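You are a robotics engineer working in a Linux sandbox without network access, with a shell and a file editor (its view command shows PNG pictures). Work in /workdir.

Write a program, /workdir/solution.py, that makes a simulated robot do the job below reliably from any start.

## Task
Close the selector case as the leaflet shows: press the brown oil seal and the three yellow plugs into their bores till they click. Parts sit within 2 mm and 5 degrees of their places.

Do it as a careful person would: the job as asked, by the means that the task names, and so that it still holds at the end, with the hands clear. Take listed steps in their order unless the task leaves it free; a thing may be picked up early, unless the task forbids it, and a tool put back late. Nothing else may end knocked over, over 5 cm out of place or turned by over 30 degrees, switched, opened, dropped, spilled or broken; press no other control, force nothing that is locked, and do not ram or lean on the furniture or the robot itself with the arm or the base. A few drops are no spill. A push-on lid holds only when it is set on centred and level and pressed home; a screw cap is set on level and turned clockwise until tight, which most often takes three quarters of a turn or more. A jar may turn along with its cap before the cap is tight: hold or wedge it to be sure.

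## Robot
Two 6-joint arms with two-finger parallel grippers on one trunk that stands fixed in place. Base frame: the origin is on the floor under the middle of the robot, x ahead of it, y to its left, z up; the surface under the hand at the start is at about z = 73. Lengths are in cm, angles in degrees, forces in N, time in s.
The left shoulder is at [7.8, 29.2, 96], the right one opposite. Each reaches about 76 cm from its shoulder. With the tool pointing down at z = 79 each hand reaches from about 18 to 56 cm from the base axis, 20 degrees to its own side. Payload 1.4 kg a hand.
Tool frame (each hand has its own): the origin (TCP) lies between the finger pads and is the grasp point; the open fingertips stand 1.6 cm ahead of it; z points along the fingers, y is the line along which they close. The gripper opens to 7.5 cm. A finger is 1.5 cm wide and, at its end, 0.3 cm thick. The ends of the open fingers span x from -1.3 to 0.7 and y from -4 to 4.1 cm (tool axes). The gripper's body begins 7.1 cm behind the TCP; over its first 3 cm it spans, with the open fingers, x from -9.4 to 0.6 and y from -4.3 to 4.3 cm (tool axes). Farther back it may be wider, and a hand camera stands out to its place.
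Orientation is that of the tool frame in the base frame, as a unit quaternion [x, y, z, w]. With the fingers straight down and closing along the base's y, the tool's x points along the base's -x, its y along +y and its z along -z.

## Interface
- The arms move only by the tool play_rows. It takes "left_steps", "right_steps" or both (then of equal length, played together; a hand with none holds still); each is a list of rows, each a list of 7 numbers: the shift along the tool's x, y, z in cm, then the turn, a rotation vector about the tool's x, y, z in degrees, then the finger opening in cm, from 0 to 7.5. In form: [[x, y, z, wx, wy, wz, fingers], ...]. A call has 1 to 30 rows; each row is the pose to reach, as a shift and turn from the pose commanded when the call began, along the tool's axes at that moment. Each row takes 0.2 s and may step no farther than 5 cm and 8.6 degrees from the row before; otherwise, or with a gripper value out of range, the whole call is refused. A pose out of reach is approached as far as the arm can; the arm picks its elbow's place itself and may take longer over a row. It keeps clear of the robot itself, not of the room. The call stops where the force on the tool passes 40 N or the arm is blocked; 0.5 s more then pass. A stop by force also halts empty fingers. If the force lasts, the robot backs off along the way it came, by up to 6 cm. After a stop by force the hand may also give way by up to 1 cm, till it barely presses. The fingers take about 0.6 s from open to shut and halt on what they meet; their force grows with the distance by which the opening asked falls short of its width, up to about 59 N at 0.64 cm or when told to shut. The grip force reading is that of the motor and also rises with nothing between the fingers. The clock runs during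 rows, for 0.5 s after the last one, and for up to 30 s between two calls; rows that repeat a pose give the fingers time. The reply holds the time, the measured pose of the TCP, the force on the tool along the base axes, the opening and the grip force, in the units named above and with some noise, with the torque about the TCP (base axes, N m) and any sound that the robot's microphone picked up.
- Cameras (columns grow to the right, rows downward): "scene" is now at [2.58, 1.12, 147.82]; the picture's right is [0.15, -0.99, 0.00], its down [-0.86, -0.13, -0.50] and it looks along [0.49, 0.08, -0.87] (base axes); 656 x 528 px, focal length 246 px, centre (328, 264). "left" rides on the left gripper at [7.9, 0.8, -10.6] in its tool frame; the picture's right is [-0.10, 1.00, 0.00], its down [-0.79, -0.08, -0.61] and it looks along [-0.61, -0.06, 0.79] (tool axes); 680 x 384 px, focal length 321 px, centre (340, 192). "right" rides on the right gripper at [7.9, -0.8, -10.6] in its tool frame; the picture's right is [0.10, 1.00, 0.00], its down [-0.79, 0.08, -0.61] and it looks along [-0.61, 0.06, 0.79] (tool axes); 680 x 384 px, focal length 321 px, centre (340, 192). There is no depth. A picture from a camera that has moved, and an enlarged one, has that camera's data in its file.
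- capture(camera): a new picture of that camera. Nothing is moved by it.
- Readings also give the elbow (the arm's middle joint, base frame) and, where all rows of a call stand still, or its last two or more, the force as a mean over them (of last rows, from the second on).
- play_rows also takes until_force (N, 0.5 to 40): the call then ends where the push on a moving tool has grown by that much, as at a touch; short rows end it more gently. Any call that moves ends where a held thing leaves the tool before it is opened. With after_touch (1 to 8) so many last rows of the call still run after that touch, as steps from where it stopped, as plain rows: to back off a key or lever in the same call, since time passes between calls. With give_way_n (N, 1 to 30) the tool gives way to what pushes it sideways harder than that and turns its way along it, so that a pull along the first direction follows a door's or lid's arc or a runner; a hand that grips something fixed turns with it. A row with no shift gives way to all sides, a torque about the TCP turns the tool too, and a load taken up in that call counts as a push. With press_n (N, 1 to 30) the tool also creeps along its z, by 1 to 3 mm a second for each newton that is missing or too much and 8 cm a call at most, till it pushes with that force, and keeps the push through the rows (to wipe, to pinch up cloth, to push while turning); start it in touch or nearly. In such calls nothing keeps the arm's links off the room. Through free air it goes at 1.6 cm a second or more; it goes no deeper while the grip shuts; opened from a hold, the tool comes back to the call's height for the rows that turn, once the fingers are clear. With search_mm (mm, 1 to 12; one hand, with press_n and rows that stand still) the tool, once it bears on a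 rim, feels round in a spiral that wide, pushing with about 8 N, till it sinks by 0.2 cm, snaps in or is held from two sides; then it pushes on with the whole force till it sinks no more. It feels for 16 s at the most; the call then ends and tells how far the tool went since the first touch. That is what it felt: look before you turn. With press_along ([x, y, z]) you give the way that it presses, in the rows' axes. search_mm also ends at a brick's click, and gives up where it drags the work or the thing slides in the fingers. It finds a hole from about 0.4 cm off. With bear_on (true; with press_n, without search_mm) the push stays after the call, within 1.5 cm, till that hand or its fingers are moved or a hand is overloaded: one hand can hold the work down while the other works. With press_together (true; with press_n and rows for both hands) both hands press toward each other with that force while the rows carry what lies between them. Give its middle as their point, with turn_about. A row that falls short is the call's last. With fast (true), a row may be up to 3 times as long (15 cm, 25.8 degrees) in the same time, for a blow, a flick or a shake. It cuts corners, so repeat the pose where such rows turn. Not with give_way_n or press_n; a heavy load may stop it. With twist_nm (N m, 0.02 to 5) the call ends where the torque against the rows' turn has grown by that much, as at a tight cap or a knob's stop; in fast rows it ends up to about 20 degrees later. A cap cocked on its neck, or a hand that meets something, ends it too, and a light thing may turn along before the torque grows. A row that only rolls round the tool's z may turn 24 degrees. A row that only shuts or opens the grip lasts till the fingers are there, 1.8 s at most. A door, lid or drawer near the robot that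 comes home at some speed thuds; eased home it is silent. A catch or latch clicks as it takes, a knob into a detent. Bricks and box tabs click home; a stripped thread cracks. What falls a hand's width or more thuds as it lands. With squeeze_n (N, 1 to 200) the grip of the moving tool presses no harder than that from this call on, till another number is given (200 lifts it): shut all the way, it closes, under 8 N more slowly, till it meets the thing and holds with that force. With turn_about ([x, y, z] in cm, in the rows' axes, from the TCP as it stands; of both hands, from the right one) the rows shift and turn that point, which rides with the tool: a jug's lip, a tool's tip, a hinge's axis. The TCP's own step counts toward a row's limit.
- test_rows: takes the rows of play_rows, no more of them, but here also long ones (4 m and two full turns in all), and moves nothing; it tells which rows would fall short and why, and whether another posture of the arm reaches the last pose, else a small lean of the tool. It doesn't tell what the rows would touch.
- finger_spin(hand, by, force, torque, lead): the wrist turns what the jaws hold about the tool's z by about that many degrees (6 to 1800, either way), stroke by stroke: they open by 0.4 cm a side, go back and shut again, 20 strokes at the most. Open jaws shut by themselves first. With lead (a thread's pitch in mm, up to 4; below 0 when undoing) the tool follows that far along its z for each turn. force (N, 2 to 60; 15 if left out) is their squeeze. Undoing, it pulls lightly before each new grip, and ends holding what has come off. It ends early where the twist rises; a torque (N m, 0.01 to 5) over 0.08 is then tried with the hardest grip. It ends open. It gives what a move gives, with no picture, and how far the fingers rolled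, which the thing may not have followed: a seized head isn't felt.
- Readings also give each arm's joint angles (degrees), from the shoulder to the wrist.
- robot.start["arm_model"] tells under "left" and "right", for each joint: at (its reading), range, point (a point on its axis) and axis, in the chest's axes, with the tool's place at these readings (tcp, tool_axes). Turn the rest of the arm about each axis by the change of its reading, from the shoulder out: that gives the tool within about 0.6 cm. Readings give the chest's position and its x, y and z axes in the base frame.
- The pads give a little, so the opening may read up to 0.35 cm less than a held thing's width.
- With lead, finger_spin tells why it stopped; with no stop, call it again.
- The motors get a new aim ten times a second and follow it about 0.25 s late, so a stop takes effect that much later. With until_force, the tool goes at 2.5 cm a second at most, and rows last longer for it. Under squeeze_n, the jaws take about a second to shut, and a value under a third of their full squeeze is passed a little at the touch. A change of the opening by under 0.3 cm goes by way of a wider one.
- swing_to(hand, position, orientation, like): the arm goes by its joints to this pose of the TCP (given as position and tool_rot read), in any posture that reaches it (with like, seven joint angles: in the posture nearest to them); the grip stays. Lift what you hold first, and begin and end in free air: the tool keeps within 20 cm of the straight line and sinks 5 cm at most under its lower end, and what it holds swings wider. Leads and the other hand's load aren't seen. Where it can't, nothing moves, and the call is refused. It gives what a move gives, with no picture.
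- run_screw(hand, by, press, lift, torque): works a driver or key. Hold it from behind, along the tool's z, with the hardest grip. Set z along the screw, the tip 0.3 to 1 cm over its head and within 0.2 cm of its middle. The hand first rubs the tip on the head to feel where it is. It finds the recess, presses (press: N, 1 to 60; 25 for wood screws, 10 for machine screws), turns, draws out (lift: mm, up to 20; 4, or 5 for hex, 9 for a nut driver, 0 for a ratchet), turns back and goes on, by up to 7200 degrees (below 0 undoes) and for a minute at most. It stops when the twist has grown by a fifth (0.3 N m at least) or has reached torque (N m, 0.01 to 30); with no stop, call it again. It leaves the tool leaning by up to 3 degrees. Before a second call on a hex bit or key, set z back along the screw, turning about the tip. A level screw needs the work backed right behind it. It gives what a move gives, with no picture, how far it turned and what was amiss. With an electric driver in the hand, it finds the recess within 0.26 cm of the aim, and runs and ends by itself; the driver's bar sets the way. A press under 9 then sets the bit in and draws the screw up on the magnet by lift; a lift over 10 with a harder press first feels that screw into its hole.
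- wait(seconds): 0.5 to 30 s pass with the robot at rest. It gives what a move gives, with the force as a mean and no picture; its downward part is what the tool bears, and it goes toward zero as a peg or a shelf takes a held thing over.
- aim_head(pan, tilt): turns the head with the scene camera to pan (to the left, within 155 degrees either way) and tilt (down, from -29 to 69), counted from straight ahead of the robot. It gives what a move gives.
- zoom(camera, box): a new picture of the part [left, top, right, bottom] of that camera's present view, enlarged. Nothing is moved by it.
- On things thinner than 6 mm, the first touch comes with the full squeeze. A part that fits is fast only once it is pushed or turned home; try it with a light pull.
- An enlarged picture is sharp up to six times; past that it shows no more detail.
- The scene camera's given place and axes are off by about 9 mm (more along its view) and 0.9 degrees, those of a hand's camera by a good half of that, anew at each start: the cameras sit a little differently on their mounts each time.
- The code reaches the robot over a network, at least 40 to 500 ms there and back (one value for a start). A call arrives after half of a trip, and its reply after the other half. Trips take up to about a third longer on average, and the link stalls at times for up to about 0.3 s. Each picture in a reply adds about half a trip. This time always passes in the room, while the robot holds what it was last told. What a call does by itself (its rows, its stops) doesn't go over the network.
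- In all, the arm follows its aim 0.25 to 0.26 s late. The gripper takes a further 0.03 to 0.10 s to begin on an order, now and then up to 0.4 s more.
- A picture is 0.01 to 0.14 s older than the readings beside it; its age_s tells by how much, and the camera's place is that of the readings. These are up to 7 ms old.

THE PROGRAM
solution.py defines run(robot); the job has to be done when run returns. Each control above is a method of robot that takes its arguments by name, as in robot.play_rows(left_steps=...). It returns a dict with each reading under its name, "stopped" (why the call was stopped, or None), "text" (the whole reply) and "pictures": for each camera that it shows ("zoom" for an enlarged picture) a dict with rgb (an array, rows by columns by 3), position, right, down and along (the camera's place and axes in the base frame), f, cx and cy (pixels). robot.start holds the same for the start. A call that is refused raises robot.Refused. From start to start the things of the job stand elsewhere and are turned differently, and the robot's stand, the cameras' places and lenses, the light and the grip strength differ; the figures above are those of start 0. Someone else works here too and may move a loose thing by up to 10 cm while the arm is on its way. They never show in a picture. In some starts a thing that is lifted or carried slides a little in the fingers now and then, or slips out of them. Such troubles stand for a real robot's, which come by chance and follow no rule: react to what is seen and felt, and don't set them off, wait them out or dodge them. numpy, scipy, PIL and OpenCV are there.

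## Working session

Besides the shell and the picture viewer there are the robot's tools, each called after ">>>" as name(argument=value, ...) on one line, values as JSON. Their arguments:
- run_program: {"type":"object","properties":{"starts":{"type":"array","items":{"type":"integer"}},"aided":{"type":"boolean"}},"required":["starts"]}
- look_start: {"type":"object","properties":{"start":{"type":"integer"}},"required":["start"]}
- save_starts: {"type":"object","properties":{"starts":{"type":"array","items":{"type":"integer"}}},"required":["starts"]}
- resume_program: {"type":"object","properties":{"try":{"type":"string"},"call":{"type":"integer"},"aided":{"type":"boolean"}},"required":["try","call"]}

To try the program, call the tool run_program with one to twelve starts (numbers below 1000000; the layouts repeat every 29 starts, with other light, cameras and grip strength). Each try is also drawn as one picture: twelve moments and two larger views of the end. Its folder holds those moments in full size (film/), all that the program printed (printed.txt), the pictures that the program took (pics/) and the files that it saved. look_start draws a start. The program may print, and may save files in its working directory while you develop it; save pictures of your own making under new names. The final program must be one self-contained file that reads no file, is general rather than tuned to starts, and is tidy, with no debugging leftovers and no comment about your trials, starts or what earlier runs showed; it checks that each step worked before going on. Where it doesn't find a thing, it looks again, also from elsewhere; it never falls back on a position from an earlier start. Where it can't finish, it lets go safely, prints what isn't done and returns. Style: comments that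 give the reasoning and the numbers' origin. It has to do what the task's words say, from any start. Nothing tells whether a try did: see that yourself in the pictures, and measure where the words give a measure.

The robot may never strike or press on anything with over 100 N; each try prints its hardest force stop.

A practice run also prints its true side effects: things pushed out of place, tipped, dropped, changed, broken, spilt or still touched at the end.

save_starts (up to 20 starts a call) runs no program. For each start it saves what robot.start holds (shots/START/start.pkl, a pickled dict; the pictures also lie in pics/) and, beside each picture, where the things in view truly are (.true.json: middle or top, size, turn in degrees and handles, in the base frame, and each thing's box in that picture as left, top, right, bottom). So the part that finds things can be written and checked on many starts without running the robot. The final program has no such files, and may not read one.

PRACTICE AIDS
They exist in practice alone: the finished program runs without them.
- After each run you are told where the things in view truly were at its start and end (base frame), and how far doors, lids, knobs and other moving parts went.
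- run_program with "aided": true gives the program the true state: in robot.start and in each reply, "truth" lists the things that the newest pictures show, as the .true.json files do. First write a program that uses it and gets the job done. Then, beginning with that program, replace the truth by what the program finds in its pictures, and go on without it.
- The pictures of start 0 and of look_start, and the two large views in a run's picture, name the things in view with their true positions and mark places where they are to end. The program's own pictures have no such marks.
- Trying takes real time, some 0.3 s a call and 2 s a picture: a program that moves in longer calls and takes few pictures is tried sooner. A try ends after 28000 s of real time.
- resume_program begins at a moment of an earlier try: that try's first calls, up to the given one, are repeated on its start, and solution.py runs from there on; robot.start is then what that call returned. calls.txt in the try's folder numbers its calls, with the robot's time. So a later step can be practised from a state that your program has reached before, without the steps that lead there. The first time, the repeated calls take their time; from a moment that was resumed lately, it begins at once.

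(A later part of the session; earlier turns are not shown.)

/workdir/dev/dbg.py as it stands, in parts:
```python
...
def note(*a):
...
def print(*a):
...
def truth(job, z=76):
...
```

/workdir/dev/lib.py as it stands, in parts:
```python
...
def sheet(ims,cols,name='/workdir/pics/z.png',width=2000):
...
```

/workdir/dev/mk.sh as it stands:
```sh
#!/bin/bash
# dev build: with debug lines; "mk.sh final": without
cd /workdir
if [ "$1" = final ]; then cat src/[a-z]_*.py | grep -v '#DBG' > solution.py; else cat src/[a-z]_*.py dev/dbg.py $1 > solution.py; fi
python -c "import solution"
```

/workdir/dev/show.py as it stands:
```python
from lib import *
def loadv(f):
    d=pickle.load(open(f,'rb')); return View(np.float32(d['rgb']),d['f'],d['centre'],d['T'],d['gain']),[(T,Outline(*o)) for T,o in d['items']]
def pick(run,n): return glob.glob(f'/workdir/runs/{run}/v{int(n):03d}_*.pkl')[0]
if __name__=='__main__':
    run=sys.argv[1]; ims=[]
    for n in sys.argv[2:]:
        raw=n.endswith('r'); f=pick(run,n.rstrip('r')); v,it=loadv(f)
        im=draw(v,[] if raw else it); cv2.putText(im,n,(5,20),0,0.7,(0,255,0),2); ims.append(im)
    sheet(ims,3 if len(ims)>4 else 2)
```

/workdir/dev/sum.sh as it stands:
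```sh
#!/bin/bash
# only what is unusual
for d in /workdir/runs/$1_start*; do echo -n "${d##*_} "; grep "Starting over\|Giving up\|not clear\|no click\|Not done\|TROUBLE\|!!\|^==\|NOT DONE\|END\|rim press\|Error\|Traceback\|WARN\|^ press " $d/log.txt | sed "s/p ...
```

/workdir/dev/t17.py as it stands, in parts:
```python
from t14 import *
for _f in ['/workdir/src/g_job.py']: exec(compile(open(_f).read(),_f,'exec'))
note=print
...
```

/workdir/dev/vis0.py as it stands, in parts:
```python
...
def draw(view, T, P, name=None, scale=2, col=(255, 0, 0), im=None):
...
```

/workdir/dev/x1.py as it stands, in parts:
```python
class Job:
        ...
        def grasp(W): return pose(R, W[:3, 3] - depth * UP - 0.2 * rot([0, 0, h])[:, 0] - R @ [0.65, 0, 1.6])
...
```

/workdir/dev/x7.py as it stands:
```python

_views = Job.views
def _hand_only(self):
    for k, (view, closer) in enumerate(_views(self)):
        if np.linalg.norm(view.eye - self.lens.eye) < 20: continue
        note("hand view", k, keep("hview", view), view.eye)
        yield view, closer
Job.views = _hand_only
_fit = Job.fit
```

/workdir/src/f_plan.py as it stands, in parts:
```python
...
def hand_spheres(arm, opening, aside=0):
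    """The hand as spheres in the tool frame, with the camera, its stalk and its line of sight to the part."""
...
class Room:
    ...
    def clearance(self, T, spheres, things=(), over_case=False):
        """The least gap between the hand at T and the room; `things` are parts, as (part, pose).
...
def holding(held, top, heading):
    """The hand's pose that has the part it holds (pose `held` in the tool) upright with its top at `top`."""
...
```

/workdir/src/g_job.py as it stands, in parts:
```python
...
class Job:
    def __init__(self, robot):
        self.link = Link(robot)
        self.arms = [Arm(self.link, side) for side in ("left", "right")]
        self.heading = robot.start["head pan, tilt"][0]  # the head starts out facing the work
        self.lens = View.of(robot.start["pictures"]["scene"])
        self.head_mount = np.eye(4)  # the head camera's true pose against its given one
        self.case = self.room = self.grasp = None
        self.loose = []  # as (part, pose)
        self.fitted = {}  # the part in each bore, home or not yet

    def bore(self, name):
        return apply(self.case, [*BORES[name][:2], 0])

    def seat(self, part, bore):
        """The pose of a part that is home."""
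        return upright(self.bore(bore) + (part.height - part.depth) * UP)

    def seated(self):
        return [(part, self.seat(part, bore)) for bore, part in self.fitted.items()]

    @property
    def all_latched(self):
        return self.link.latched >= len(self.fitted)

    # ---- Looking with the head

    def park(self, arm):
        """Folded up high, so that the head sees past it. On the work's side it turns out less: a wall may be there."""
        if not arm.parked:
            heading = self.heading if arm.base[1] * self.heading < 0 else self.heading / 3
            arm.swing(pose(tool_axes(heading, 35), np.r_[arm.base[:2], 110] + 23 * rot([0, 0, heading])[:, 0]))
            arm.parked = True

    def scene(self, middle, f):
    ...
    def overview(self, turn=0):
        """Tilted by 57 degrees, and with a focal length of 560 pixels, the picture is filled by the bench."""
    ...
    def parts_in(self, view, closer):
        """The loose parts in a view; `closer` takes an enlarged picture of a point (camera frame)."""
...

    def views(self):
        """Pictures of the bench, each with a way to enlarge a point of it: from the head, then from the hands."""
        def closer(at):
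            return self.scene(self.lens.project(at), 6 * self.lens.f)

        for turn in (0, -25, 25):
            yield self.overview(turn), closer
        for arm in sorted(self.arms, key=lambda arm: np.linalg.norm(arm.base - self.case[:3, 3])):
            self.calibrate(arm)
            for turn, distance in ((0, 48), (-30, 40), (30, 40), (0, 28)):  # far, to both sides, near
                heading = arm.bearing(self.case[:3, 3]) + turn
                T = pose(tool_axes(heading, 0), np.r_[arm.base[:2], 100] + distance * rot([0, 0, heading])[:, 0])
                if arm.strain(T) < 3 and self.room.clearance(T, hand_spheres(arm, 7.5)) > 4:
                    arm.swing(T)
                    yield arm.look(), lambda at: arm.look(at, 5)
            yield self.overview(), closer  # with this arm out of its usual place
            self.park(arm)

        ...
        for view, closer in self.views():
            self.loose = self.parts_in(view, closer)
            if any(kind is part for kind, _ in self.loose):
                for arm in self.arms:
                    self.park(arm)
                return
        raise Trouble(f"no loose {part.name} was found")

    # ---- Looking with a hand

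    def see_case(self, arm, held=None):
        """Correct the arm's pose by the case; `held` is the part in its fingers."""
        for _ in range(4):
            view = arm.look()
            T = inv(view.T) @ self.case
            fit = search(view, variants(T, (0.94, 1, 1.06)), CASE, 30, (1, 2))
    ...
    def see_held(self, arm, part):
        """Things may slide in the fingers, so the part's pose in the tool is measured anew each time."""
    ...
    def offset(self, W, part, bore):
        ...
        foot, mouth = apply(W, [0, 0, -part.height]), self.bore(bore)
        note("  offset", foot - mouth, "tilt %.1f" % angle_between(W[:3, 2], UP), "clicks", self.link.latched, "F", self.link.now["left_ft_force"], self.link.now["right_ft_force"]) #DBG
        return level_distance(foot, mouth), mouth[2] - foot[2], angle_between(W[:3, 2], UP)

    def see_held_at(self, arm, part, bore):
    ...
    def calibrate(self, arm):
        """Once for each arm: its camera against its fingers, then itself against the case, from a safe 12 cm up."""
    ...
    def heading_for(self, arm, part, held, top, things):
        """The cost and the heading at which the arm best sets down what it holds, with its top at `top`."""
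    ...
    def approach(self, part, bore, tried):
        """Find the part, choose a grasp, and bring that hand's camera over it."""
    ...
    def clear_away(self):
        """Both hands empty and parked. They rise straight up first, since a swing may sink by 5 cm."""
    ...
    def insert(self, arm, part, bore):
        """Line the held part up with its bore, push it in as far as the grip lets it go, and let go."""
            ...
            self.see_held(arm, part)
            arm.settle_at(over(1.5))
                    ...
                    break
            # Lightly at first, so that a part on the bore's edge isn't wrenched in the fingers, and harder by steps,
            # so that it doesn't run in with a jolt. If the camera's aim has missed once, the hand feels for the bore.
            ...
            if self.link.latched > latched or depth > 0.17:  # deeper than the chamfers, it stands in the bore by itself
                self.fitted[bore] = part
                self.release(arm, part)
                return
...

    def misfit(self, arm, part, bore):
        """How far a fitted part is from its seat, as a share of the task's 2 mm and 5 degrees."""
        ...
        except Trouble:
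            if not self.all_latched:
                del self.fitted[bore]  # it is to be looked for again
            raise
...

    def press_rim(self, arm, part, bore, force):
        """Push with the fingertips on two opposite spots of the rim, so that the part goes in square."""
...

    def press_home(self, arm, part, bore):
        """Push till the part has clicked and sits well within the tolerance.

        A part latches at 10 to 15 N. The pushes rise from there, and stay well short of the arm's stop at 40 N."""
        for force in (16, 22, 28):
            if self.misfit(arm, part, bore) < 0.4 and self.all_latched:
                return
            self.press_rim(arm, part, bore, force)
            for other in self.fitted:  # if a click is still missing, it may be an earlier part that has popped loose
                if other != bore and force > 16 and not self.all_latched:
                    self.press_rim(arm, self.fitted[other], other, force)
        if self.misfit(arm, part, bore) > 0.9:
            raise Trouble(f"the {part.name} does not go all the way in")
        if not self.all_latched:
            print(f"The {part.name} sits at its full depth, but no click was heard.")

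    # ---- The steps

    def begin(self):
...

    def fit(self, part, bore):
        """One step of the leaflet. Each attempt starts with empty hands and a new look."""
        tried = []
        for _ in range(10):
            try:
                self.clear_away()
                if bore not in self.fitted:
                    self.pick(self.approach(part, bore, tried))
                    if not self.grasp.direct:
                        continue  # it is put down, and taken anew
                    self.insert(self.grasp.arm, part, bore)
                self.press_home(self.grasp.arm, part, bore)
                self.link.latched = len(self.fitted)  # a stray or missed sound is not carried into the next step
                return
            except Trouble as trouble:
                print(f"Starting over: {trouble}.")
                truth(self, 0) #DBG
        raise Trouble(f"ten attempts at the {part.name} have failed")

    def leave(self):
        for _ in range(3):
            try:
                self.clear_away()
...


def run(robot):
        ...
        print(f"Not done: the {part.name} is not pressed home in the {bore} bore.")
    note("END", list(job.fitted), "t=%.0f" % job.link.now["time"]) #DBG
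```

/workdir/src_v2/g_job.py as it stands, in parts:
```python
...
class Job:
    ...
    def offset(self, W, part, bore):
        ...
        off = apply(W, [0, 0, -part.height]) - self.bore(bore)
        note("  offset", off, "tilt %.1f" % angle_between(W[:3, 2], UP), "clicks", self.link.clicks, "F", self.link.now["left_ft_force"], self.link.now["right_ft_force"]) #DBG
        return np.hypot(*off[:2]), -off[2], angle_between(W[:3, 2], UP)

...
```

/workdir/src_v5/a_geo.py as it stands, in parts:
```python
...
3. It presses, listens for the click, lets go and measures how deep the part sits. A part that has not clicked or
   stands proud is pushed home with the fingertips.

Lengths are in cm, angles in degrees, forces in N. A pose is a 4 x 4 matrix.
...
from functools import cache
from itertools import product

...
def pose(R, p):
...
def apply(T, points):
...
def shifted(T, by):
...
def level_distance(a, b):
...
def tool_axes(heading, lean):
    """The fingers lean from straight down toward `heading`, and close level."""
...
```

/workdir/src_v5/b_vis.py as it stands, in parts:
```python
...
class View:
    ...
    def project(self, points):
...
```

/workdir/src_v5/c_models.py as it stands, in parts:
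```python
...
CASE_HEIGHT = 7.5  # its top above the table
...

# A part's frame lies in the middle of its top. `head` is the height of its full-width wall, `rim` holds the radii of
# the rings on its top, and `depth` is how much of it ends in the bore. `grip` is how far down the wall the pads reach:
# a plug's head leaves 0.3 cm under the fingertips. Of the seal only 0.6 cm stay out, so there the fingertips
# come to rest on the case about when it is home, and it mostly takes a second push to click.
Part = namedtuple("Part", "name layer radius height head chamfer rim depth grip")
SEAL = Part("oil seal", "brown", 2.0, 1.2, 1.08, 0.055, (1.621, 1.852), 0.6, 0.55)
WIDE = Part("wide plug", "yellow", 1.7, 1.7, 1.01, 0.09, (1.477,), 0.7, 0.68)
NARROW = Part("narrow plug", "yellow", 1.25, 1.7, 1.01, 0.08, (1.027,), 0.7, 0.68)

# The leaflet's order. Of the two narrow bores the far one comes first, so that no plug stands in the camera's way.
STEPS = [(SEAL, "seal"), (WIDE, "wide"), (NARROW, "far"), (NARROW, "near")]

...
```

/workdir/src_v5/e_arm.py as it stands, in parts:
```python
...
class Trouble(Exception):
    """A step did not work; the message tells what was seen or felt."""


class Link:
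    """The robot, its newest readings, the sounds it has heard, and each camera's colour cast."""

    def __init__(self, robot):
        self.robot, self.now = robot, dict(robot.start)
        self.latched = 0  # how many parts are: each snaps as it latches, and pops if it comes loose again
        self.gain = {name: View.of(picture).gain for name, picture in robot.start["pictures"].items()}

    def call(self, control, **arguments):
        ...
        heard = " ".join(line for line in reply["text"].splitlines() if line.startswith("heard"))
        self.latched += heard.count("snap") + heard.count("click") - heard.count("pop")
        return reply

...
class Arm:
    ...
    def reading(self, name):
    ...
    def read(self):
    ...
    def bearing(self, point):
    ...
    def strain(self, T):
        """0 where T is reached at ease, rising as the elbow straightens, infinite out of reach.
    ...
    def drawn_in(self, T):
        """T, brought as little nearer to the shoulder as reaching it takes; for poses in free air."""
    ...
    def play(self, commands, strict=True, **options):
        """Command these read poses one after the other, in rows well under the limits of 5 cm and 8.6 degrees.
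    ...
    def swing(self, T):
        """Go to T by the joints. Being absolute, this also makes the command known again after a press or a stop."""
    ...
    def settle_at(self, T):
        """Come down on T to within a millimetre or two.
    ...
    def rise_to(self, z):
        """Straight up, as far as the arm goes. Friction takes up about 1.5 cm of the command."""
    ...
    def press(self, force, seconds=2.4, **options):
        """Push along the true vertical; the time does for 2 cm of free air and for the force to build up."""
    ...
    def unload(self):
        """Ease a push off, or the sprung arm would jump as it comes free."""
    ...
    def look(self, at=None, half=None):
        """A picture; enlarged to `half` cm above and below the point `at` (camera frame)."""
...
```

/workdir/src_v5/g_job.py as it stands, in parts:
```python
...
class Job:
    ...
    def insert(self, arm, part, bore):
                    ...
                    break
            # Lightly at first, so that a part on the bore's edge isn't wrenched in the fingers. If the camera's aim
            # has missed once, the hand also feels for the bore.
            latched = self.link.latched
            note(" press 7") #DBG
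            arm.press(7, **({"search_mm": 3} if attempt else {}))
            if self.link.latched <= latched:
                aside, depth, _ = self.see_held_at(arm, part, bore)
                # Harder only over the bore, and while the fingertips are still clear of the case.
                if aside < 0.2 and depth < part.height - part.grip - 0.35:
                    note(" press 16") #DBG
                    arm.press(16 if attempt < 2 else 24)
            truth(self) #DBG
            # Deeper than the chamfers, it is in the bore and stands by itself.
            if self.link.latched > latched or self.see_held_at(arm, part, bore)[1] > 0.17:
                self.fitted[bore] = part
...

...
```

>>> resume_program(try="032_start116", call=250, aided=true)

```text
start 116: the program ran to its end; ended at 456 s after 25 calls; force stops 0; side effects: sl plug is still touched; picture: runs/033_start116/film.png
truly, at the start (base frame, cm): oil seal middle [33.4, 7.9, 73.6], turned 95.0 degrees; wide bore plug middle [50.1, 20.4, 73.8], turned 8.0 degrees; narrow bore plug middle [51.4, -16.9, 73.8], turned 69.0 degrees; narrow bore plug middle [37.3, -1.7, 73.8], turned -67.0 degrees; star knob middle [47.8, 40.7, 74.0], turned -90.0 degrees; star knob middle [55.3, 40.7, 74.0], turned -90.0 degrees
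truly, at the end (base frame, cm): oil seal middle [53.7, 6.2, 80.5], turned 107.0 degrees; wide bore plug middle [51.7, 0.2, 80.7], turned -13.0 degrees; narrow bore plug middle [51.5, -4.2, 80.7], turned 84.0 degrees; narrow bore plug middle [55.7, -2.4, 80.6], turned -82.0 degrees; leaflet middle [80.5, 9.5, 86.3], turned -95.0 degrees; star knob middle [47.8, 40.7, 74.0], turned -90.0 degrees
truly, parts that move: yellow tilting fixture turns from 0 (shut) to 40 (open) degrees: -0 at the start, -0 to -0 on the way, -0 at the end
e None ['taken'] [([51.5, -4.2, 80.6], [79.8, 81.5]), ([55.7, -2.4, 80.6], [79.8, 81.5])]
  zoom None None None None ['3.20 times; it has an f, cx and cy of its own'] [([51.5, -4.2, 80.6], [79.8, 81.5]), ([55.7, -2.4, 80.6], [79.8, 81.5])]
pull 437.4 [51.07, -3.54, 82.9] [-1.1, -2.2, 5.0] None [] [([51.5, -4.2, 80.6], [79.8, 81.5]), ([55.7, -2.4, 80.6], [79.8, 81.5])]
  zoom None None None None ['3.20 times; it has an f, cx and cy of its own'] [([51.5, -4.2, 80.6], [79.8, 81.5]), ([55.7, -2.4, 80.6], [79.8, 81.5])]
pull 439.9 [51.07, -3.57, 82.93] [-0.9, -3.1, 4.1] None [] [([51.5, -4.2, 80.6], [79.8, 81.5]), ([55.7, -2.4, 80.6], [79.8, 81.5])]
  zoom None None None None ['3.20 times; it has an f, cx and cy of its own'] [([51.5, -4.2, 80.6], [79.8, 81.5]), ([55.7, -2.4, 80.6], [79.8, 81.5])]
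pull 442.5 [51.07, -3.57, 82.97] [-2.5, -3.8, 1.0] None [] [([51.5, -4.2, 80.6], [79.8, 81.5]), ([55.7, -2.4, 80.6], [79.8, 81.5])]
  zoom None None None None ['3.20 times; it has an f, cx and cy of its own'] [([51.5, -4.2, 80.6], [79.8, 81.5]), ([55.7, -2.4, 80.6], [79.8, 81.5])]
pull 445.0 [51.06, -3.56, 82.98] [-3.0, -2.7, -0.3] None [] [([51.5, -4.2, 80.6], [79.8, 81.5]), ([55.7, -2.4, 80.6], [79.8, 81.5])]
  zoom None None None None ['3.20 times; it has an f, cx and cy of its own'] [([51.5, -4.2, 80.6], [79.8, 81.5]), ([55.7, -2.4, 80.6], [79.8, 81.5])]
pull 447.7 [51.06, -3.57, 83.02] [-1.8, -1.9, -2.5] None [] [([51.5, -4.2, 80.6], [79.8, 81.5]), ([55.7, -2.4, 80.6], [79.8, 81.5])]
  zoom None None None None ['3.20 times; it has an f, cx and cy of its own'] [([51.5, -4.2, 80.6], [79.8, 81.5]), ([55.7, -2.4, 80.6], [79.8, 81.5])]
pull 450.2 [51.03, -3.56, 83.09] [-3.1, -3.5, -5.2] None [] [([51.5, -4.2, 80.6], [79.8, 81.5]), ([55.7, -2.4, 80.6], [79.8, 81.5])]
  zoom None None None None ['3.20 times; it has an f, cx and cy of its own'] [([51.5, -4.2, 80.7], [79.8, 81.5]), ([55.7, -2.4, 80.6], [79.8, 81.5])]
pull 452.8 [51.02, -3.57, 83.12] [-3.7, -3.4, -6.6] None [] [([51.5, -4.2, 80.7], [79.8, 81.5]), ([55.7, -2.4, 80.6], [79.8, 81.5])]
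  zoom None None None None ['3.20 times; it has an f, cx and cy of its own'] [([51.5, -4.2, 80.7], [79.8, 81.5]), ([55.7, -2.4, 80.6], [79.8, 81.5])]
pull 455.4 [51.03, -3.62, 83.17] [-4.7, -3.3, -8.1] None [] [([51.5, -4.2, 80.7], [79.8, 81.5]), ([55.7, -2.4, 80.6], [79.8, 81.5])]
  zoom None None None None ['3.20 times; it has an f, cx and cy of its own'] [([51.5, -4.2, 80.7], [79.8, 81.5]), ([55.7, -2.4, 80.6], [79.8, 81.5])]
```

```bash
cd /workdir; cut -c1-260 runs/033_start116/printed.txt | head -14
```

```text
press 11 425.9 [51.08, -3.51, 83.04] [-3.5, -2.7, 12.7] None [] [([51.5, -4.2, 81.0], [80.1, 81.8]), ([55.7, -2.4, 80.6], [79.8, 81.5])]
  capture None None None None ['taken'] [([51.5, -4.2, 81.0], [80.1, 81.8]), ([55.7, -2.4, 80.6], [79.8, 81.5])]
  zoom None None None None ['3.20 times; it has an f, cx and cy of its own'] [([51.5, -4.2, 81.0], [80.1, 81.8]), ([55.7, -2.4, 80.6], [79.8, 81.5])]
press 16 430.4 [51.08, -3.5, 82.61] [-4.1, -4.4, 18.4] None ['heard: snap'] [([51.5, -4.2, 80.6], [79.8, 81.5]), ([55.7, -2.4, 80.6], [79.8, 81.5])]
  capture None None None None ['taken'] [([51.5, -4.2, 80.6], [79.8, 81.5]), ([55.7, -2.4, 80.6], [79.8, 81.5])]
  zoom None None None None ['3.20 times; it has an f, cx and cy of its own'] [([51.5, -4.2, 80.6], [79.8, 81.5]), ([55.7, -2.4, 80.6], [79.8, 81.5])]
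press 2 434.2 [51.08, -3.54, 82.85] [-1.4, -2.5, 8.5] None [] [([51.5, -4.2, 80.6], [79.8, 81.5]), ([55.7, -2.4, 80.6], [79.8, 81.5])]
  capture None None None None ['taken'] [([51.5, -4.2, 80.6], [79.8, 81.5]), ([55.7, -2.4, 80.6], [79.8, 81.5])]
  zoom None None None None ['3.20 times; it has an f, cx and cy of its own'] [([51.5, -4.2, 80.6], [79.8, 81.5]), ([55.7, -2.4, 80.6], [79.8, 81.5])]
pull 437.4 [51.07, -3.54, 82.9] [-1.1, -2.2, 5.0] None [] [([51.5, -4.2, 80.6], [79.8, 81.5]), ([55.7, -2.4, 80.6], [79.8, 81.5])]
  zoom None None None None ['3.20 times; it has an f, cx and cy of its own'] [([51.5, -4.2, 80.6], [79.8, 81.5]), ([55.7, -2.4, 80.6], [79.8, 81.5])]
pull 439.9 [51.07, -3.57, 82.93] [-0.9, -3.1, 4.1] None [] [([51.5, -4.2, 80.6], [79.8, 81.5]), ([55.7, -2.4, 80.6], [79.8, 81.5])]
  zoom None None None None ['3.20 times; it has an f, cx and cy of its own'] [([51.5, -4.2, 80.6], [79.8, 81.5]), ([55.7, -2.4, 80.6], [79.8, 81.5])]
pull 442.5 [51.07, -3.57, 82.97] [-2.5, -3.8, 1.0] None [] [([51.5, -4.2, 80.6], [79.8, 81.5]), ([55.7, -2.4, 80.6], [79.8, 81.5])]
```

```bash
cd /workdir; cat > dev/x8.py <<'E'

STEPS = [(NARROW, "near")]
_c2 = Link.call
def _all(self, control, **kw):
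    r = _c2(self, control, **kw)
    if control in ("zoom", "capture") and ("heard" in r["text"] or "snap" in r["text"]): note("  !! in picture reply", r["text"][:200])
    return r
Link.call = _all
def _insert(self, arm, part, bore):
    _, heading = self.heading_for(arm, part, arm.held, self.seat(part, bore)[:3, 3], self.seated())
    def over(gap):
        return holding(arm.held, self.bore(bore) + (part.height + gap) * UP, heading)
    for attempt in range(5):
        arm.swing(arm.drawn_in(over(6.5)))
        self.see_held(arm, part)
        arm.settle_at(over(1.5))
        self.see_held_at(arm, part, bore)
        for tries in range(8):
            arm.settle_at(over(0.4))
            aside, depth, tilt = self.see_held_at(arm, part, bore)
            if aside < 0.08 + 0.01 * tries and tilt < 1.5 + 0.2 * tries and depth > -0.7:
                break
        before, seq = self.link.latched, []
        for force in (7, 11, 16) if attempt % 2 == 0 else (7, 10, 12, 14, 16):
            arm.press(force)
            aside, depth, _ = self.see_held_at(arm, part, bore)
            seq.append("%d:%.2f%s" % (force, depth, "S" if self.link.latched > before else ""))
            if depth > 0.62: break
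        arm.unload(); before = self.link.latched; seq.append("| pull")
        for k in range(10):
            arm.play([shifted(arm.command, 0.25 * j * UP) for j in range(1, 7)], strict=False)
            f = arm.reading("ft_force")[2]
            z = [t["centre"][2] for t in self.link.now.get("truth", []) if "narrow" in t["name"] and t["centre"][2] > 76]
            seq.append("%.0f%s" % (f, "POP" if self.link.latched < before else ""))
            if arm.T[2, 3] > over(0.6)[2, 3]: break
        print("RESULT", *seq)
        arm.rise_to(self.case[2, 3] + 6.5)
    raise KeyboardInterrupt
Job.insert = _insert
_run = run
def run(robot):
    try: _run(robot)
    except KeyboardInterrupt: pass
E
dev/mk.sh dev/x8.py
```

```text
(no output)
```

>>> run_program(starts=[116,146,66,64], aided=true)

```text
start 116: the program ran to its end; ended at 289 s after 161 calls; force stops 0; side effects: none; picture: runs/034_start116/film.png
truly, at the start (base frame, cm): oil seal middle [33.4, 7.9, 73.6], turned 95.0 degrees; wide bore plug middle [50.1, 20.4, 73.8], turned 8.0 degrees; narrow bore plug middle [51.4, -16.9, 73.8], turned 69.0 degrees; narrow bore plug middle [37.3, -1.7, 73.8], turned -67.0 degrees; star knob middle [47.8, 40.7, 74.0], turned -90.0 degrees; star knob middle [55.3, 40.7, 74.0], turned -90.0 degrees
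truly, at the end (base frame, cm): oil seal middle [33.4, 7.9, 73.6], turned 95.0 degrees; wide bore plug middle [50.1, 20.4, 73.8], turned 8.0 degrees; narrow bore plug middle [51.4, -16.9, 73.8], turned 69.0 degrees; narrow bore plug middle [39.9, -2.9, 73.8], turned -68.0 degrees; star knob middle [47.8, 40.7, 74.0], turned -90.0 degrees
RESULT 7:0.20 11:0.40 16:0.70 | pull 2 -5 -4POP
RESULT 7:0.19 10:0.37 12:0.70S | pull 2 -5 -3POP
RESULT 7:0.20 11:0.40 16:0.69S | pull 2 -5 -4POP
RESULT 7:0.19 10:0.36 12:0.69S | pull 2 -6 -3POP -4POP
RESULT 7:0.20 11:0.40 16:0.71 | pull 2 -4 -3POP

start 146: the program ran to its end; ended at 272 s after 173 calls; force stops 0; side effects: none; picture: runs/034_start146/film.png
truly, at the start (base frame, cm): oil seal middle [44.2, 15.7, 73.6], turned 75.0 degrees; wide bore plug middle [66.6, -7.2, 73.8], turned -41.0 degrees; narrow bore plug middle [54.0, -24.2, 73.8], turned 87.0 degrees; narrow bore plug middle [40.5, -7.8, 73.8], turned 117.0 degrees; star knob middle [47.8, 35.7, 74.0], turned -90.0 degrees
truly, at the end (base frame, cm): oil seal middle [44.2, 15.7, 73.6], turned 75.0 degrees; wide bore plug middle [66.6, -7.2, 73.8], turned -41.0 degrees; narrow bore plug middle [54.0, -24.2, 73.8], turned 87.0 degrees; narrow bore plug middle [35.6, 0.4, 73.8], turned 148.0 degrees; star knob middle [47.8, 35.7, 74.0], turned -90.0 degrees
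Starting over: the right camera does not show the narrow plug where it should be.
RESULT 7:0.20 11:0.43 16:0.72 | pull 0 -7 -3POP -4POP
RESULT 7:0.21 10:0.37 12:0.73S | pull 1 -7 -3POP -5POP
RESULT 7:0.20 11:0.72S | pull 0 -6 -4POP -5POP
RESULT 7:0.20 10:0.40 12:0.72S | pull -1 -8 -2POP -6POP
RESULT 7:0.20 11:0.43 16:0.72 | pull 0 -6 -4POP -4POP

start 66: the program ran to its end; ended at 263 s after 176 calls; force stops 0; side effects: none; picture: runs/034_start66/film.png
truly, at the start (base frame, cm): oil seal middle [38.7, -5.9, 73.6], turned 89.0 degrees; wide bore plug middle [38.2, 17.8, 73.8], turned -174.0 degrees; narrow bore plug middle [54.9, -14.7, 73.8], turned -76.0 degrees; narrow bore plug middle [35.8, -12.9, 73.8], turned 109.0 degrees; star knob middle [47.8, 40.7, 74.0], turned -90.0 degrees; star knob middle [55.3, 40.7, 74.0], turned -90.0 degrees
truly, at the end (base frame, cm): oil seal middle [38.7, -5.9, 73.6], turned 89.0 degrees; wide bore plug middle [38.2, 17.8, 73.8], turned -174.0 degrees; narrow bore plug middle [54.9, -14.7, 73.8], turned -76.0 degrees; narrow bore plug middle [35.6, 4.8, 73.8], turned 129.0 degrees; star knob middle [47.8, 40.7, 74.0], turned -90.0 degrees
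RESULT 7:0.21 11:0.40 16:0.71S | pull 2 -5 -4POP -4POP
RESULT 7:0.20 10:0.39 12:0.71S | pull 0 -5 -3POP -3POP
RESULT 7:0.26 11:0.40 16:0.71S | pull 2 -6 -2POP -4POP
RESULT 7:0.24 10:0.38 12:0.70S | pull 2 -4 -3POP -4POP
RESULT 7:0.24 11:0.40 16:0.70S | pull 2 -5 -3POP -4POP

start 64: the program ran to its end; ended at 241 s after 169 calls; force stops 0; side effects: none; picture: runs/034_start64/film.png
truly, at the start (base frame, cm): oil seal middle [35.9, -7.4, 73.6], turned 77.0 degrees; wide bore plug middle [51.7, 14.8, 73.8], turned 99.0 degrees; narrow bore plug middle [52.2, -34.0, 73.8], turned -158.0 degrees; narrow bore plug middle [56.6, -24.9, 73.8], turned 154.0 degrees; star knob middle [47.8, 30.7, 74.0], turned -90.0 degrees
truly, at the end (base frame, cm): oil seal middle [35.9, -7.4, 73.6], turned 77.0 degrees; wide bore plug middle [51.7, 14.8, 73.8], turned 99.0 degrees; narrow bore plug middle [31.9, 3.8, 73.8], turned -100.0 degrees; narrow bore plug middle [56.6, -24.9, 73.8], turned 154.0 degrees; star knob middle [47.8, 30.7, 74.0], turned -90.0 degrees
RESULT 7:0.21 11:0.44 16:0.73 | pull 0 -8 -5POP -4POP
RESULT 7:0.21 10:0.40 12:0.73S | pull -1 -7 -4POP -4POP
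RESULT 7:0.26 11:0.42 16:0.73 | pull -1 -8 -5POP -5POP
RESULT 7:0.25 10:0.37 12:0.72S | pull -1 -8 -4POP -5POP
RESULT 7:0.20 11:0.69 | pull -0 -8 -4POP -5POP
```

```bash
cd /workdir; grep -n -B16 -A30 "pop" runs/026_start32/log.txt | grep -v " lag \|  case " | cut -c1-190
```

```text
28-  part 21 0.86 0.21 [54.03  5.63 82.29] [-0.14  0.09] in tool [0.26 0.01 1.17] [-25.13  -0.1  -51.49]
29-  offset [ 0.18 -0.06  0.59] tilt 0.2 clicks 0 F [0.5, -0.4, 3.4] [-1.2, -0.1, 1.2]
31-  part 23 0.87 0.21 [53.8   5.71 82.28] [-0.11  0.17] in tool [0.26 0.01 1.17] [-25.13  -0.12 -51.49]
32-  offset [-0.05  0.02  0.58] tilt 0.2 clicks 0 F [0.8, 0.7, 3.3] [-0.2, 0.6, 0.5]
33- press 7
35-  part 25 0.74 0.21 [53.88  5.66 81.17] [ 0.   -0.16] in tool [0.25 0.01 1.2 ] [-25.46   0.03 -51.33]
36-  offset [ 0.03 -0.02 -0.53] tilt 0.2 clicks 0 F [4.2, -1.4, 9.7] [-0.9, 0.7, 0.2]
37- press 16
38-    truth oil seal [53.7, 6.2, 80.6] 0 [80.0, 81.2]
40-  part 27 0.77 0.23 [53.89  5.67 81.17] [-0.11 -0.06] in tool [0.26 0.01 1.2 ] [-25.77   0.1  -51.17]
41-  offset [ 0.03 -0.02 -0.53] tilt 0.1 clicks 0 F [1.7, 1.3, 16.8] [-1.0, 0.3, 1.4]
42-  !! 53 play_rows None ['heard: snap']
43:  !! 54 play_rows None ['heard: pop']
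45-  part 29 0.80 0.15 [53.86  5.72 81.23] [ 0.16 -0.07] in tool [-3.61 -0.14  3.14] [-17.78   0.83 -54.46]
46-  offset [ 0.01  0.04 -0.47] tilt 0.2 clicks 0 F [-0.5, -0.7, -2.2] [-1.2, -0.5, 0.8]
47-    truth oil seal [53.7, 6.2, 80.6] 0 [80.0, 81.2]
49-  rim err [ 0.08 -0.03  1.62]
50- rim press 16
51-  !! 65 play_rows None ['heard: snap']
52-F [-0.6  1.9 16.8]
54-  part 33 0.80 0.17 [53.85  5.7  81.12] [0.11 0.02] in tool [-0.94  0.12  4.91] [-22.47  -0.09 -52.71]
55-  offset [-0.01  0.02 -0.58] tilt 0.1 clicks 1 F [-4.8, 2.0, -1.3] [-0.6, -0.2, 1.1]
56-    truth oil seal [53.7, 6.2, 80.5] 0 [79.9, 81.1]
57-== wide plug wide t=93
58-scene 35 narrow plug 0.92 0.17 [65.99 -0.4  74.23] in case [ 0.93 11.85 -5.8 ]
59-scene 36 wide plug 0.95 0.15 [52.88 21.84 74.48] in case [-21.17  -1.1   -5.8 ]
60-scene 39 narrow plug 0.93 0.15 [32.48  0.38 74.68] in case [  0.32 -21.26  -5.8 ]
61-plan left h -10 lean 30 aside 0.0 direct cost 1.0 gap 5.5 elbow 93
62-  part 40 0.90 0.13 [52.06 20.77 74.08] [-0.33  0.36] in tool [ 2.48 -1.41 14.63] [-28.54  -0.22 -49.68]
63-  part 41 0.97 0.13 [52.17 20.91 74.08] [-0.02 -0.31] in tool [0.75 0.15 2.31] [-28.92  -0.38 -49.46]
64-  grasp err [-0.1  -0.14  1.35] F [0.7 1.3 3.6] elbow 96
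65-  part 42 0.97 0.13 [52.18 20.86 74.1 ] [-0.04 -0.22] in tool [ 0.04 -0.14  0.98] [-28.62   0.02 -49.63]
66-  grasp err [-0.04  0.14 -0.16] F [1.2 1.4 3.4] elbow 95
67-  part 43 0.96 0.13 [52.19 20.87 74.08] [-0.01 -0.25] in tool [0.2  0.06 1.15] [-28.75   0.13 -49.56]
68-  grasp err [ 0.01 -0.06  0.07] F [0.1 1.2 3.3] elbow 95
69-  width 3.2 57.9
70-  part 44 0.84 0.17 [52.17 20.79 74.07] [ 0.08 -0.17] in tool [0.21 0.   1.1 ] [-28.86   0.26 -49.5 ]
71-  part 45 0.83 0.16 [51.98 20.96 87.5 ] [ 1.61 -0.51] in tool [0.2  0.   1.12] [-28.84   0.14 -49.51]
72-  part 46 0.83 0.18 [52.48 -1.02 90.7 ] [-2.75  1.92] in tool [0.2  0.   1.11] [-28.82   0.22 -49.52]
```

```bash
cd /workdir; awk '/== narrow plug near/,0' runs/032_start177/log.txt | grep "hand view\|scene" | head -9 | cut -c1-150; echo; awk '/== narrow plug near/,0' runs/032_start134/log.txt | grep "hand view\|scene" | head -9 | cut -c1-150; cd dev; python - <<'E'
from show import *
import re
ims=[]
for run in ('032_start177','032_start134'):
    L=open(f'/workdir/runs/{run}/log.txt').read().split('== narrow plug near')[1].split('Starting over')[0]
    ns=[int(x) for x in re.findall(r'hand view \d+ (\d+)',L)]
    for n in ns[:6]:
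        v,it=loadv(pick(run,n)); im=draw(v,[]); cv2.putText(im,f'{run} {n}',(5,20),0,0.7,(0,255,0),2); ims.append(im)
sheet(ims,3)
E
```

```text
hand view 4 93 [ 23.6  -19.61 109.6 ]
hand view 4 98 [ 23.6  -19.59 109.62]
hand view 4 103 [ 23.53 -19.58 109.57]
hand view 4 108 [ 23.54 -19.56 109.66]
hand view 4 113 [ 23.5  -19.61 109.69]
hand view 4 118 [ 23.58 -19.59 109.63]
hand view 4 123 [ 23.54 -19.57 109.7 ]
hand view 4 128 [ 23.49 -19.6  109.69]
hand view 4 134 [ 23.5  -19.57 109.73]

hand view 3 185 [ 25.64  28.36 110.54]
hand view 5 186 [ 19.5  -16.   110.36]
hand view 3 190 [ 25.69  28.48 110.48]
hand view 5 191 [ 19.45 -16.08 110.46]
hand view 3 195 [ 25.66  28.48 110.48]
hand view 5 196 [ 19.46 -15.98 110.46]
hand view 3 199 [ 25.64  28.47 110.6 ]
hand view 5 200 [ 19.45 -16.03 110.38]
hand view 3 205 [ 25.65  28.5  110.52]
```

View /workdir/pics/z.png

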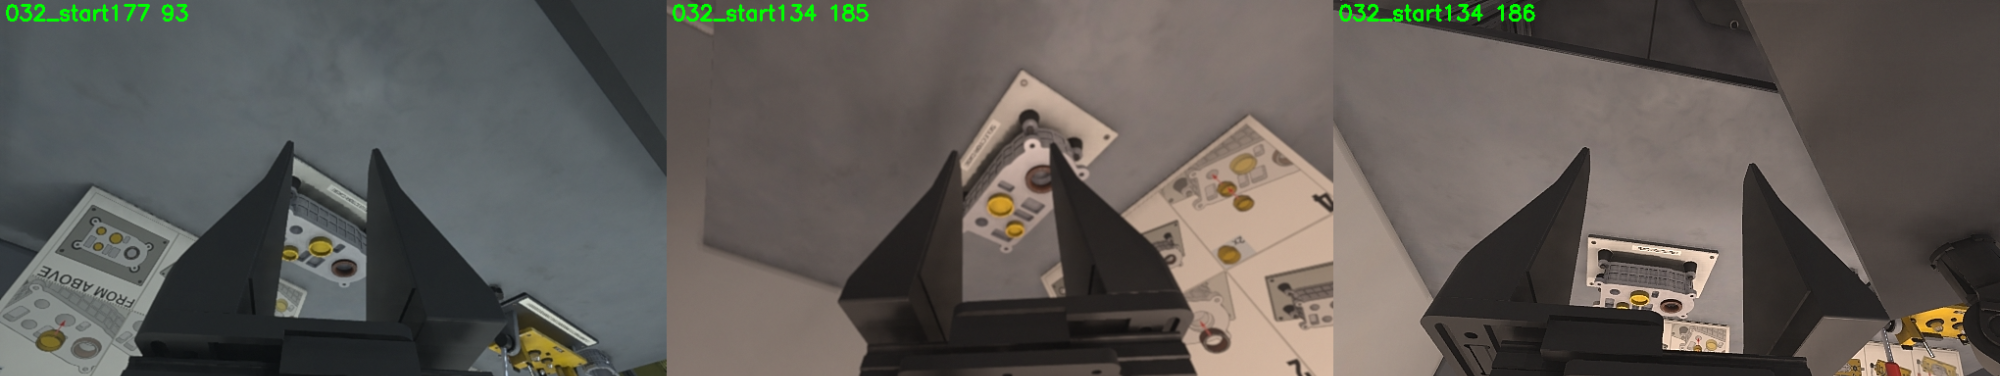

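```bash
cd /workdir; python - <<'E'
def edit(p, pairs):
    s=open(p).read()
    for a,b in pairs:
        if isinstance(a,tuple): a=s[s.index(a[0]):s.index(a[1])]
        assert s.count(a)==1,(p,a,s.count(a))
        s=s.replace(a,b)
    open(p,'w').write(s)
edit('src/a_geo.py',[("from itertools import product","from itertools import chain, product"),
("""   stands proud is pushed home with the fingertips.
""","""   stands proud is pushed home with the fingertips. At the end it looks at all of them once more.
""")])
edit('src/c_models.py',[(("# A part's frame lies in","# The leaflet's order."),'''# A part's frame lies in the middle of its top. `head` is the height of its full-width wall, `rim` holds the radii of
# the rings on its top, and `depth` is how much of it ends in the bore. `grip` is how far down the wall the pads reach,
# and `push` is the force for the part while it is held. A plug's head leaves 0.3 cm under the fingertips, so it is
# pushed through its catch (12 N) in one go. Of the seal only 0.6 cm stay out, and the fingertips meet the case before
# it is home; so it is only started while it is held, and gently enough not to bring them down with a jolt.
Part = namedtuple("Part", "name layer radius height head chamfer rim depth grip push")
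SEAL = Part("oil seal", "brown", 2.0, 1.2, 1.08, 0.055, (1.621, 1.852), 0.6, 0.55, 11)
WIDE = Part("wide plug", "yellow", 1.7, 1.7, 1.01, 0.09, (1.477,), 0.7, 0.68, 16)
NARROW = Part("narrow plug", "yellow", 1.25, 1.7, 1.01, 0.08, (1.027,), 0.7, 0.68, 16)

''')])
edit('src/e_arm.py',[('''    """A step did not work; the message tells what was seen or felt."""
''','''    """A step did not work; the message tells what was seen or felt."""


class Stuck(Exception):
    """Trying again would not help."""
'''),
("        self.latched = 0  # how many parts are: each snaps as it latches, and pops if it comes loose again\n",
 "        self.clicks = 0  # a part snaps as it latches; a pop, as it comes loose again, takes that back\n"),
("self.latched += heard","self.clicks += heard")])
edit('src/g_job.py',[
('''    @property
    def all_latched(self):
        return self.link.latched >= len(self.fitted)

''',''),
("        self.fitted = {}  # the part in each bore, home or not yet\n","        self.fitted = {}  # the part in each bore\n        self.done = set()  # the bores whose part was found to be home\n"),
(("    def views(self):","    # ---- Looking with a hand"),'''    def vantage(self, arm, point):
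        """The steepest pose in reach, if any, from which the hand's camera sees `point` from 30 cm above the bench."""
        for lean in range(-20, 41, 10):
            R = tool_axes(arm.bearing(point), lean)
            sight = R @ [-0.3, 0, 1]  # the middle of what the fingers leave free of the picture
            T = pose(R, point + 30 * sight / sight[2] - R @ arm.mount[:3, 3])
            if arm.strain(T) < 2 and self.room.clearance(T, hand_spheres(arm, 7.5)) > 4:
                return T
        return None

    def views(self):
        """Pictures of the bench, each with a way to enlarge a point of it: from the head, then from the hands."""
        def closer(at):
            return self.scene(self.lens.project(at), 6 * self.lens.f)

        for turn in (0, -25, 25):
            yield self.overview(turn), closer
        # A hand's picture covers some 20 cm in depth and more across. Each point goes to the nearer arm.
        points = apply(self.case, list(product((-20, 0, 20), (10, -10, -28), [-CASE_HEIGHT])))
        for arm, other in (self.arms, self.arms[::-1]):
            for point in points:
                if level_distance(point, arm.base) <= level_distance(point, other.base):
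                    self.calibrate(arm)
                    T = self.vantage(arm, point)
                    if T is not None:
                        arm.swing(T)
                        yield arm.look(), lambda at: arm.look(at, 5)
            yield self.overview(), closer  # with this arm out of its usual place
            self.park(arm)

    def find_loose(self, part):
        for view, closer in chain(self.views(), self.views()):
            self.loose = self.parts_in(view, closer)
            if any(kind is part for kind, _ in self.loose):
                for arm in self.arms:
                    self.park(arm)
                return
        raise Stuck(f"neither the head nor the hands find a loose {part.name}")

'''),
('"clicks", self.link.latched,','"clicks", self.link.clicks,'),
(("            # Lightly at first, so that","                self.fitted[bore] = part\n"),'''            # Lightly at first, so that a part on the bore's edge isn't wrenched in the fingers. If the camera's aim
            # has missed once, the hand also feels for the bore; after two misses, it pushes harder.
            self.link.clicks = 0
            for force in (7, part.push * (1 if attempt < 2 else 1.5)):
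                note(" press", force) #DBG
                arm.press(force, **({"search_mm": 3} if attempt and force == 7 else {}))
                if self.link.clicks > 0:
                    break
                aside, depth, _ = self.see_held_at(arm, part, bore)
                if aside > 0.2 or depth > part.height - part.grip - 0.35:  # beside it, or the fingertips near the case
                    break
            truth(self) #DBG
            if self.link.clicks > 0 or depth > 0.17:  # deeper than the chamfers, it stands in the bore by itself
'''),
('''            if not self.all_latched:
                del self.fitted[bore]''','''            if self.link.clicks < 1:
                del self.fitted[bore]'''),
(("    def press_home(self","    # ---- The steps"),'''    def press_home(self, arm, part, bore):
        """Push till the part has clicked and sits well within the tolerance.

        The catches take up to 15 N. The pushes rise from there, and stay well short of the arm's stop at 40 N."""
        for force in (16, 22, 28):
            # A part can latch without a sound. One that two pushes have left at its full depth has done so.
            if self.misfit(arm, part, bore) < 0.4 and (self.link.clicks > 0 or force > 22):
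                break
            self.press_rim(arm, part, bore, force)
        else:
            if self.misfit(arm, part, bore) > 0.9:
                raise Trouble(f"the {part.name} does not go all the way in")
        if self.link.clicks < 1:
            print(f"The {part.name} sits at its full depth, but no click was heard.")
        self.link.clicks = 1

'''),
(("    def fit(self, part, bore):","    def leave(self):"),'''    def fit(self, part, bore):
        """One step of the leaflet; a part that is in already is only checked. After a Trouble, it looks anew."""
        tried = []
        self.done.discard(bore)
        for attempt in range(10):
            try:
                if attempt or bore not in self.fitted:
                    self.clear_away()
                if bore not in self.fitted:
                    self.pick(self.approach(part, bore, tried))
                    if not self.grasp.direct:
                        continue  # it is put down, and taken anew
                    self.insert(self.grasp.arm, part, bore)
                self.press_home(self.grasp.arm, part, bore)
                self.done.add(bore)
                return
            except Trouble as trouble:
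                print(f"Trying again: {trouble}.")
                truth(self, 0) #DBG
        raise Stuck(f"ten attempts at the {part.name} have failed")

'''),
(("def run(robot):",'    note("END"'),'''def run(robot):
    job = Job(robot)
    try:
        job.begin()
        # No step is skipped, for the order's sake. Work on one part may knock another, so they are gone over again.
        for part, bore in STEPS + STEPS[:-1]:
            note("==", part.name, bore, "t=%.0f" % job.link.now["time"]) #DBG
            job.fit(part, bore)
    except (Trouble, Stuck) as reason:
        print(f"Giving up: {reason}.")
    finally:
        if job.case is not None:
            job.leave()
    for part, bore in STEPS:
        if bore not in job.done:
            print(f"Not done: the {part.name} is not pressed home in the {bore} bore.")
'''),
])
E
sed -i 's/Starting over/Trying again/' dev/sum.sh; dev/mk.sh final; awk 'length>120' solution.py; grep -n "latched" solution.py; dev/mk.sh dev/x7.py
```

```text
(no output)
```

>>> run_program(starts=[129,134,177,116,121,146], aided=true)

```text
start 129: the program ran to its end; ended at 321 s after 287 calls; force stops 0; side effects: none; picture: runs/035_start129/film.png
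truly, at the start (base frame, cm): oil seal middle [45.0, 25.5, 73.6], turned 90.0 degrees; wide bore plug middle [39.2, 50.2, 73.8], turned -154.0 degrees; narrow bore plug middle [21.6, 26.6, 73.8], turned 109.0 degrees; narrow bore plug middle [56.5, 26.8, 73.8], turned -155.0 degrees; leaflet middle [57.0, 55.1, 86.3], turned -42.0 degrees
truly, at the end (base frame, cm): oil seal middle [33.6, 42.4, 80.5], turned 116.0 degrees; wide bore plug middle [36.4, 36.7, 80.7], turned -162.0 degrees; narrow bore plug middle [21.6, 26.6, 73.8], turned 109.0 degrees; narrow bore plug middle [41.1, 37.7, 80.6], turned -155.0 degrees
truly, parts that move: yellow tilting fixture turns from 0 (shut) to 40 (open) degrees: -0 at the start, -0 to -0 on the way, -0 at the end
Trying again: the left camera does not show the oil seal where it should be.
Giving up: neither the head nor the hands find a loose narrow plug.
Not done: the narrow plug is not pressed home in the near bore.

start 134: the program ran to its end; ended at 419 s after 295 calls; force stops 0; side effects: none; picture: runs/035_start134/film.png
truly, at the start (base frame, cm): oil seal middle [67.2, 26.9, 73.6], turned 9.0 degrees; wide bore plug middle [41.2, 15.6, 73.8], turned 156.0 degrees; narrow bore plug middle [51.6, 5.8, 73.8], turned -68.0 degrees; narrow bore plug middle [66.0, 9.5, 73.8], turned 59.0 degrees; star knob middle [19.2, 48.4, 74.0], turned -45.0 degrees; star knob middle [24.5, 53.7, 74.0], turned -45.0 degrees
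truly, at the end (base frame, cm): oil seal middle [47.7, 28.2, 80.5], turned 29.0 degrees; wide bore plug middle [50.6, 22.6, 80.7], turned 169.0 degrees; narrow bore plug middle [55.2, 23.5, 80.7], turned -47.0 degrees; narrow bore plug middle [53.5, 19.3, 80.7], turned 55.0 degrees; star knob middle [19.2, 48.4, 74.0], turned -45.0 degrees; star knob middle [24.5, 53.7, 74.0], turned -45.0 degrees
truly, parts that move: yellow tilting fixture turns from 0 (shut) to 40 (open) degrees: -0 at the start, -0 to -0 on the way, -0 at the end
Trying again: the fingers did not come to rest around the narrow plug.

start 177: the program ran to its end; ended at 367 s after 287 calls; force stops 0; side effects: none; picture: runs/035_start177/film.png
truly, at the start (base frame, cm): oil seal middle [45.1, 21.3, 73.6], turned 138.0 degrees; wide bore plug middle [52.5, 22.1, 73.8], turned -119.0 degrees; narrow bore plug middle [65.4, 0.2, 73.8], turned -4.0 degrees; narrow bore plug middle [32.5, 0.8, 73.8], turned 5.0 degrees; star knob middle [47.8, 40.7, 74.0], turned -90.0 degrees; star knob middle [55.3, 40.7, 74.0], turned -90.0 degrees
truly, at the end (base frame, cm): oil seal middle [53.7, 6.2, 80.5], turned 128.0 degrees; wide bore plug middle [51.7, 0.2, 80.7], turned -141.0 degrees; narrow bore plug middle [65.4, 0.2, 73.8], turned -4.0 degrees; narrow bore plug middle [32.5, 0.8, 73.8], turned 5.0 degrees; star knob middle [47.8, 40.7, 74.0], turned -90.0 degrees
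truly, parts that move: yellow tilting fixture turns from 0 (shut) to 40 (open) degrees: -0 at the start, -0 to -0 on the way, -0 at the end
Trying again: no grasp reaches the narrow plug.
Trying again: no grasp reaches the narrow plug.
Trying again: no grasp reaches the narrow plug.
Trying again: no grasp reaches the narrow plug.
Trying again: no grasp reaches the narrow plug.
Trying again: no grasp reaches the narrow plug.
Trying again: no grasp reaches the narrow plug.
Trying again: no grasp reaches the narrow plug.
Trying again: no grasp reaches the narrow plug.
Trying again: no grasp reaches the narrow plug.
Giving up: ten attempts at the narrow plug have failed.
Not done: the narrow plug is not pressed home in the far bore.
Not done: the narrow plug is not pressed home in the near bore.

start 116: the program ran to its end; ended at 454 s after 273 calls; force stops 0; side effects: none; picture: runs/035_start116/film.png
truly, at the start (base frame, cm): oil seal middle [33.4, 7.9, 73.6], turned 95.0 degrees; wide bore plug middle [50.1, 20.4, 73.8], turned 8.0 degrees; narrow bore plug middle [51.4, -16.9, 73.8], turned 69.0 degrees; narrow bore plug middle [37.3, -1.7, 73.8], turned -67.0 degrees; star knob middle [47.8, 40.7, 74.0], turned -90.0 degrees; star knob middle [55.3, 40.7, 74.0], turned -90.0 degrees
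truly, at the end (base frame, cm): oil seal middle [53.7, 6.2, 80.5], turned 109.0 degrees; wide bore plug middle [51.7, 0.2, 80.7], turned -13.0 degrees; narrow bore plug middle [51.5, -4.2, 80.6], turned 82.0 degrees; narrow bore plug middle [55.7, -2.4, 80.6], turned -81.0 degrees; star knob middle [47.8, 40.7, 74.0], turned -90.0 degrees
truly, parts that move: yellow tilting fixture turns from 0 (shut) to 40 (open) degrees: -0 at the start, -0 to -0 on the way, -0 at the end

start 121: the program ran to its end; ended at 195 s after 184 calls; force stops 0; side effects: none; picture: runs/035_start121/film.png
truly, at the start (base frame, cm): oil seal middle [35.5, -15.7, 73.6], turned -157.0 degrees; wide bore plug middle [23.5, -26.9, 73.8], turned -27.0 degrees; narrow bore plug middle [44.4, -46.6, 73.8], turned -78.0 degrees; narrow bore plug middle [55.9, -38.4, 73.8], turned -32.0 degrees; star knob middle [62.6, -5.0, 74.0], turned -135.0 degrees
truly, at the end (base frame, cm): oil seal middle [42.4, -33.6, 80.5], turned 172.0 degrees; wide bore plug middle [23.5, -26.9, 73.8], turned -27.0 degrees; narrow bore plug middle [44.4, -46.6, 73.8], turned -78.0 degrees; narrow bore plug middle [55.9, -38.4, 73.8], turned -32.0 degrees
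truly, parts that move: yellow tilting fixture turns from 0 (shut) to 40 (open) degrees: -0 at the start, -0 to -0 on the way, -0 at the end
Giving up: neither the head nor the hands find a loose wide plug.
Not done: the wide plug is not pressed home in the wide bore.
Not done: the narrow plug is not pressed home in the far bore.
Not done: the narrow plug is not pressed home in the near bore.

start 146: the program ran to its end; ended at 456 s after 307 calls; force stops 0; side effects: none; picture: runs/035_start146/film.png
truly, at the start (base frame, cm): oil seal middle [44.2, 15.7, 73.6], turned 75.0 degrees; wide bore plug middle [66.6, -7.2, 73.8], turned -41.0 degrees; narrow bore plug middle [54.0, -24.2, 73.8], turned 87.0 degrees; narrow bore plug middle [40.5, -7.8, 73.8], turned 117.0 degrees; star knob middle [47.8, 35.7, 74.0], turned -90.0 degrees
truly, at the end (base frame, cm): oil seal middle [53.7, 1.2, 80.5], turned 66.0 degrees; wide bore plug middle [51.7, -4.8, 80.7], turned -47.0 degrees; narrow bore plug middle [55.7, -7.4, 80.6], turned 103.0 degrees; narrow bore plug middle [51.5, -9.2, 80.7], turned 109.0 degrees; star knob middle [47.8, 35.7, 74.0], turned -90.0 degrees
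truly, parts that move: yellow tilting fixture turns from 0 (shut) to 40 (open) degrees: -0 at the start, -0 to -0 on the way, -0 at the end
```

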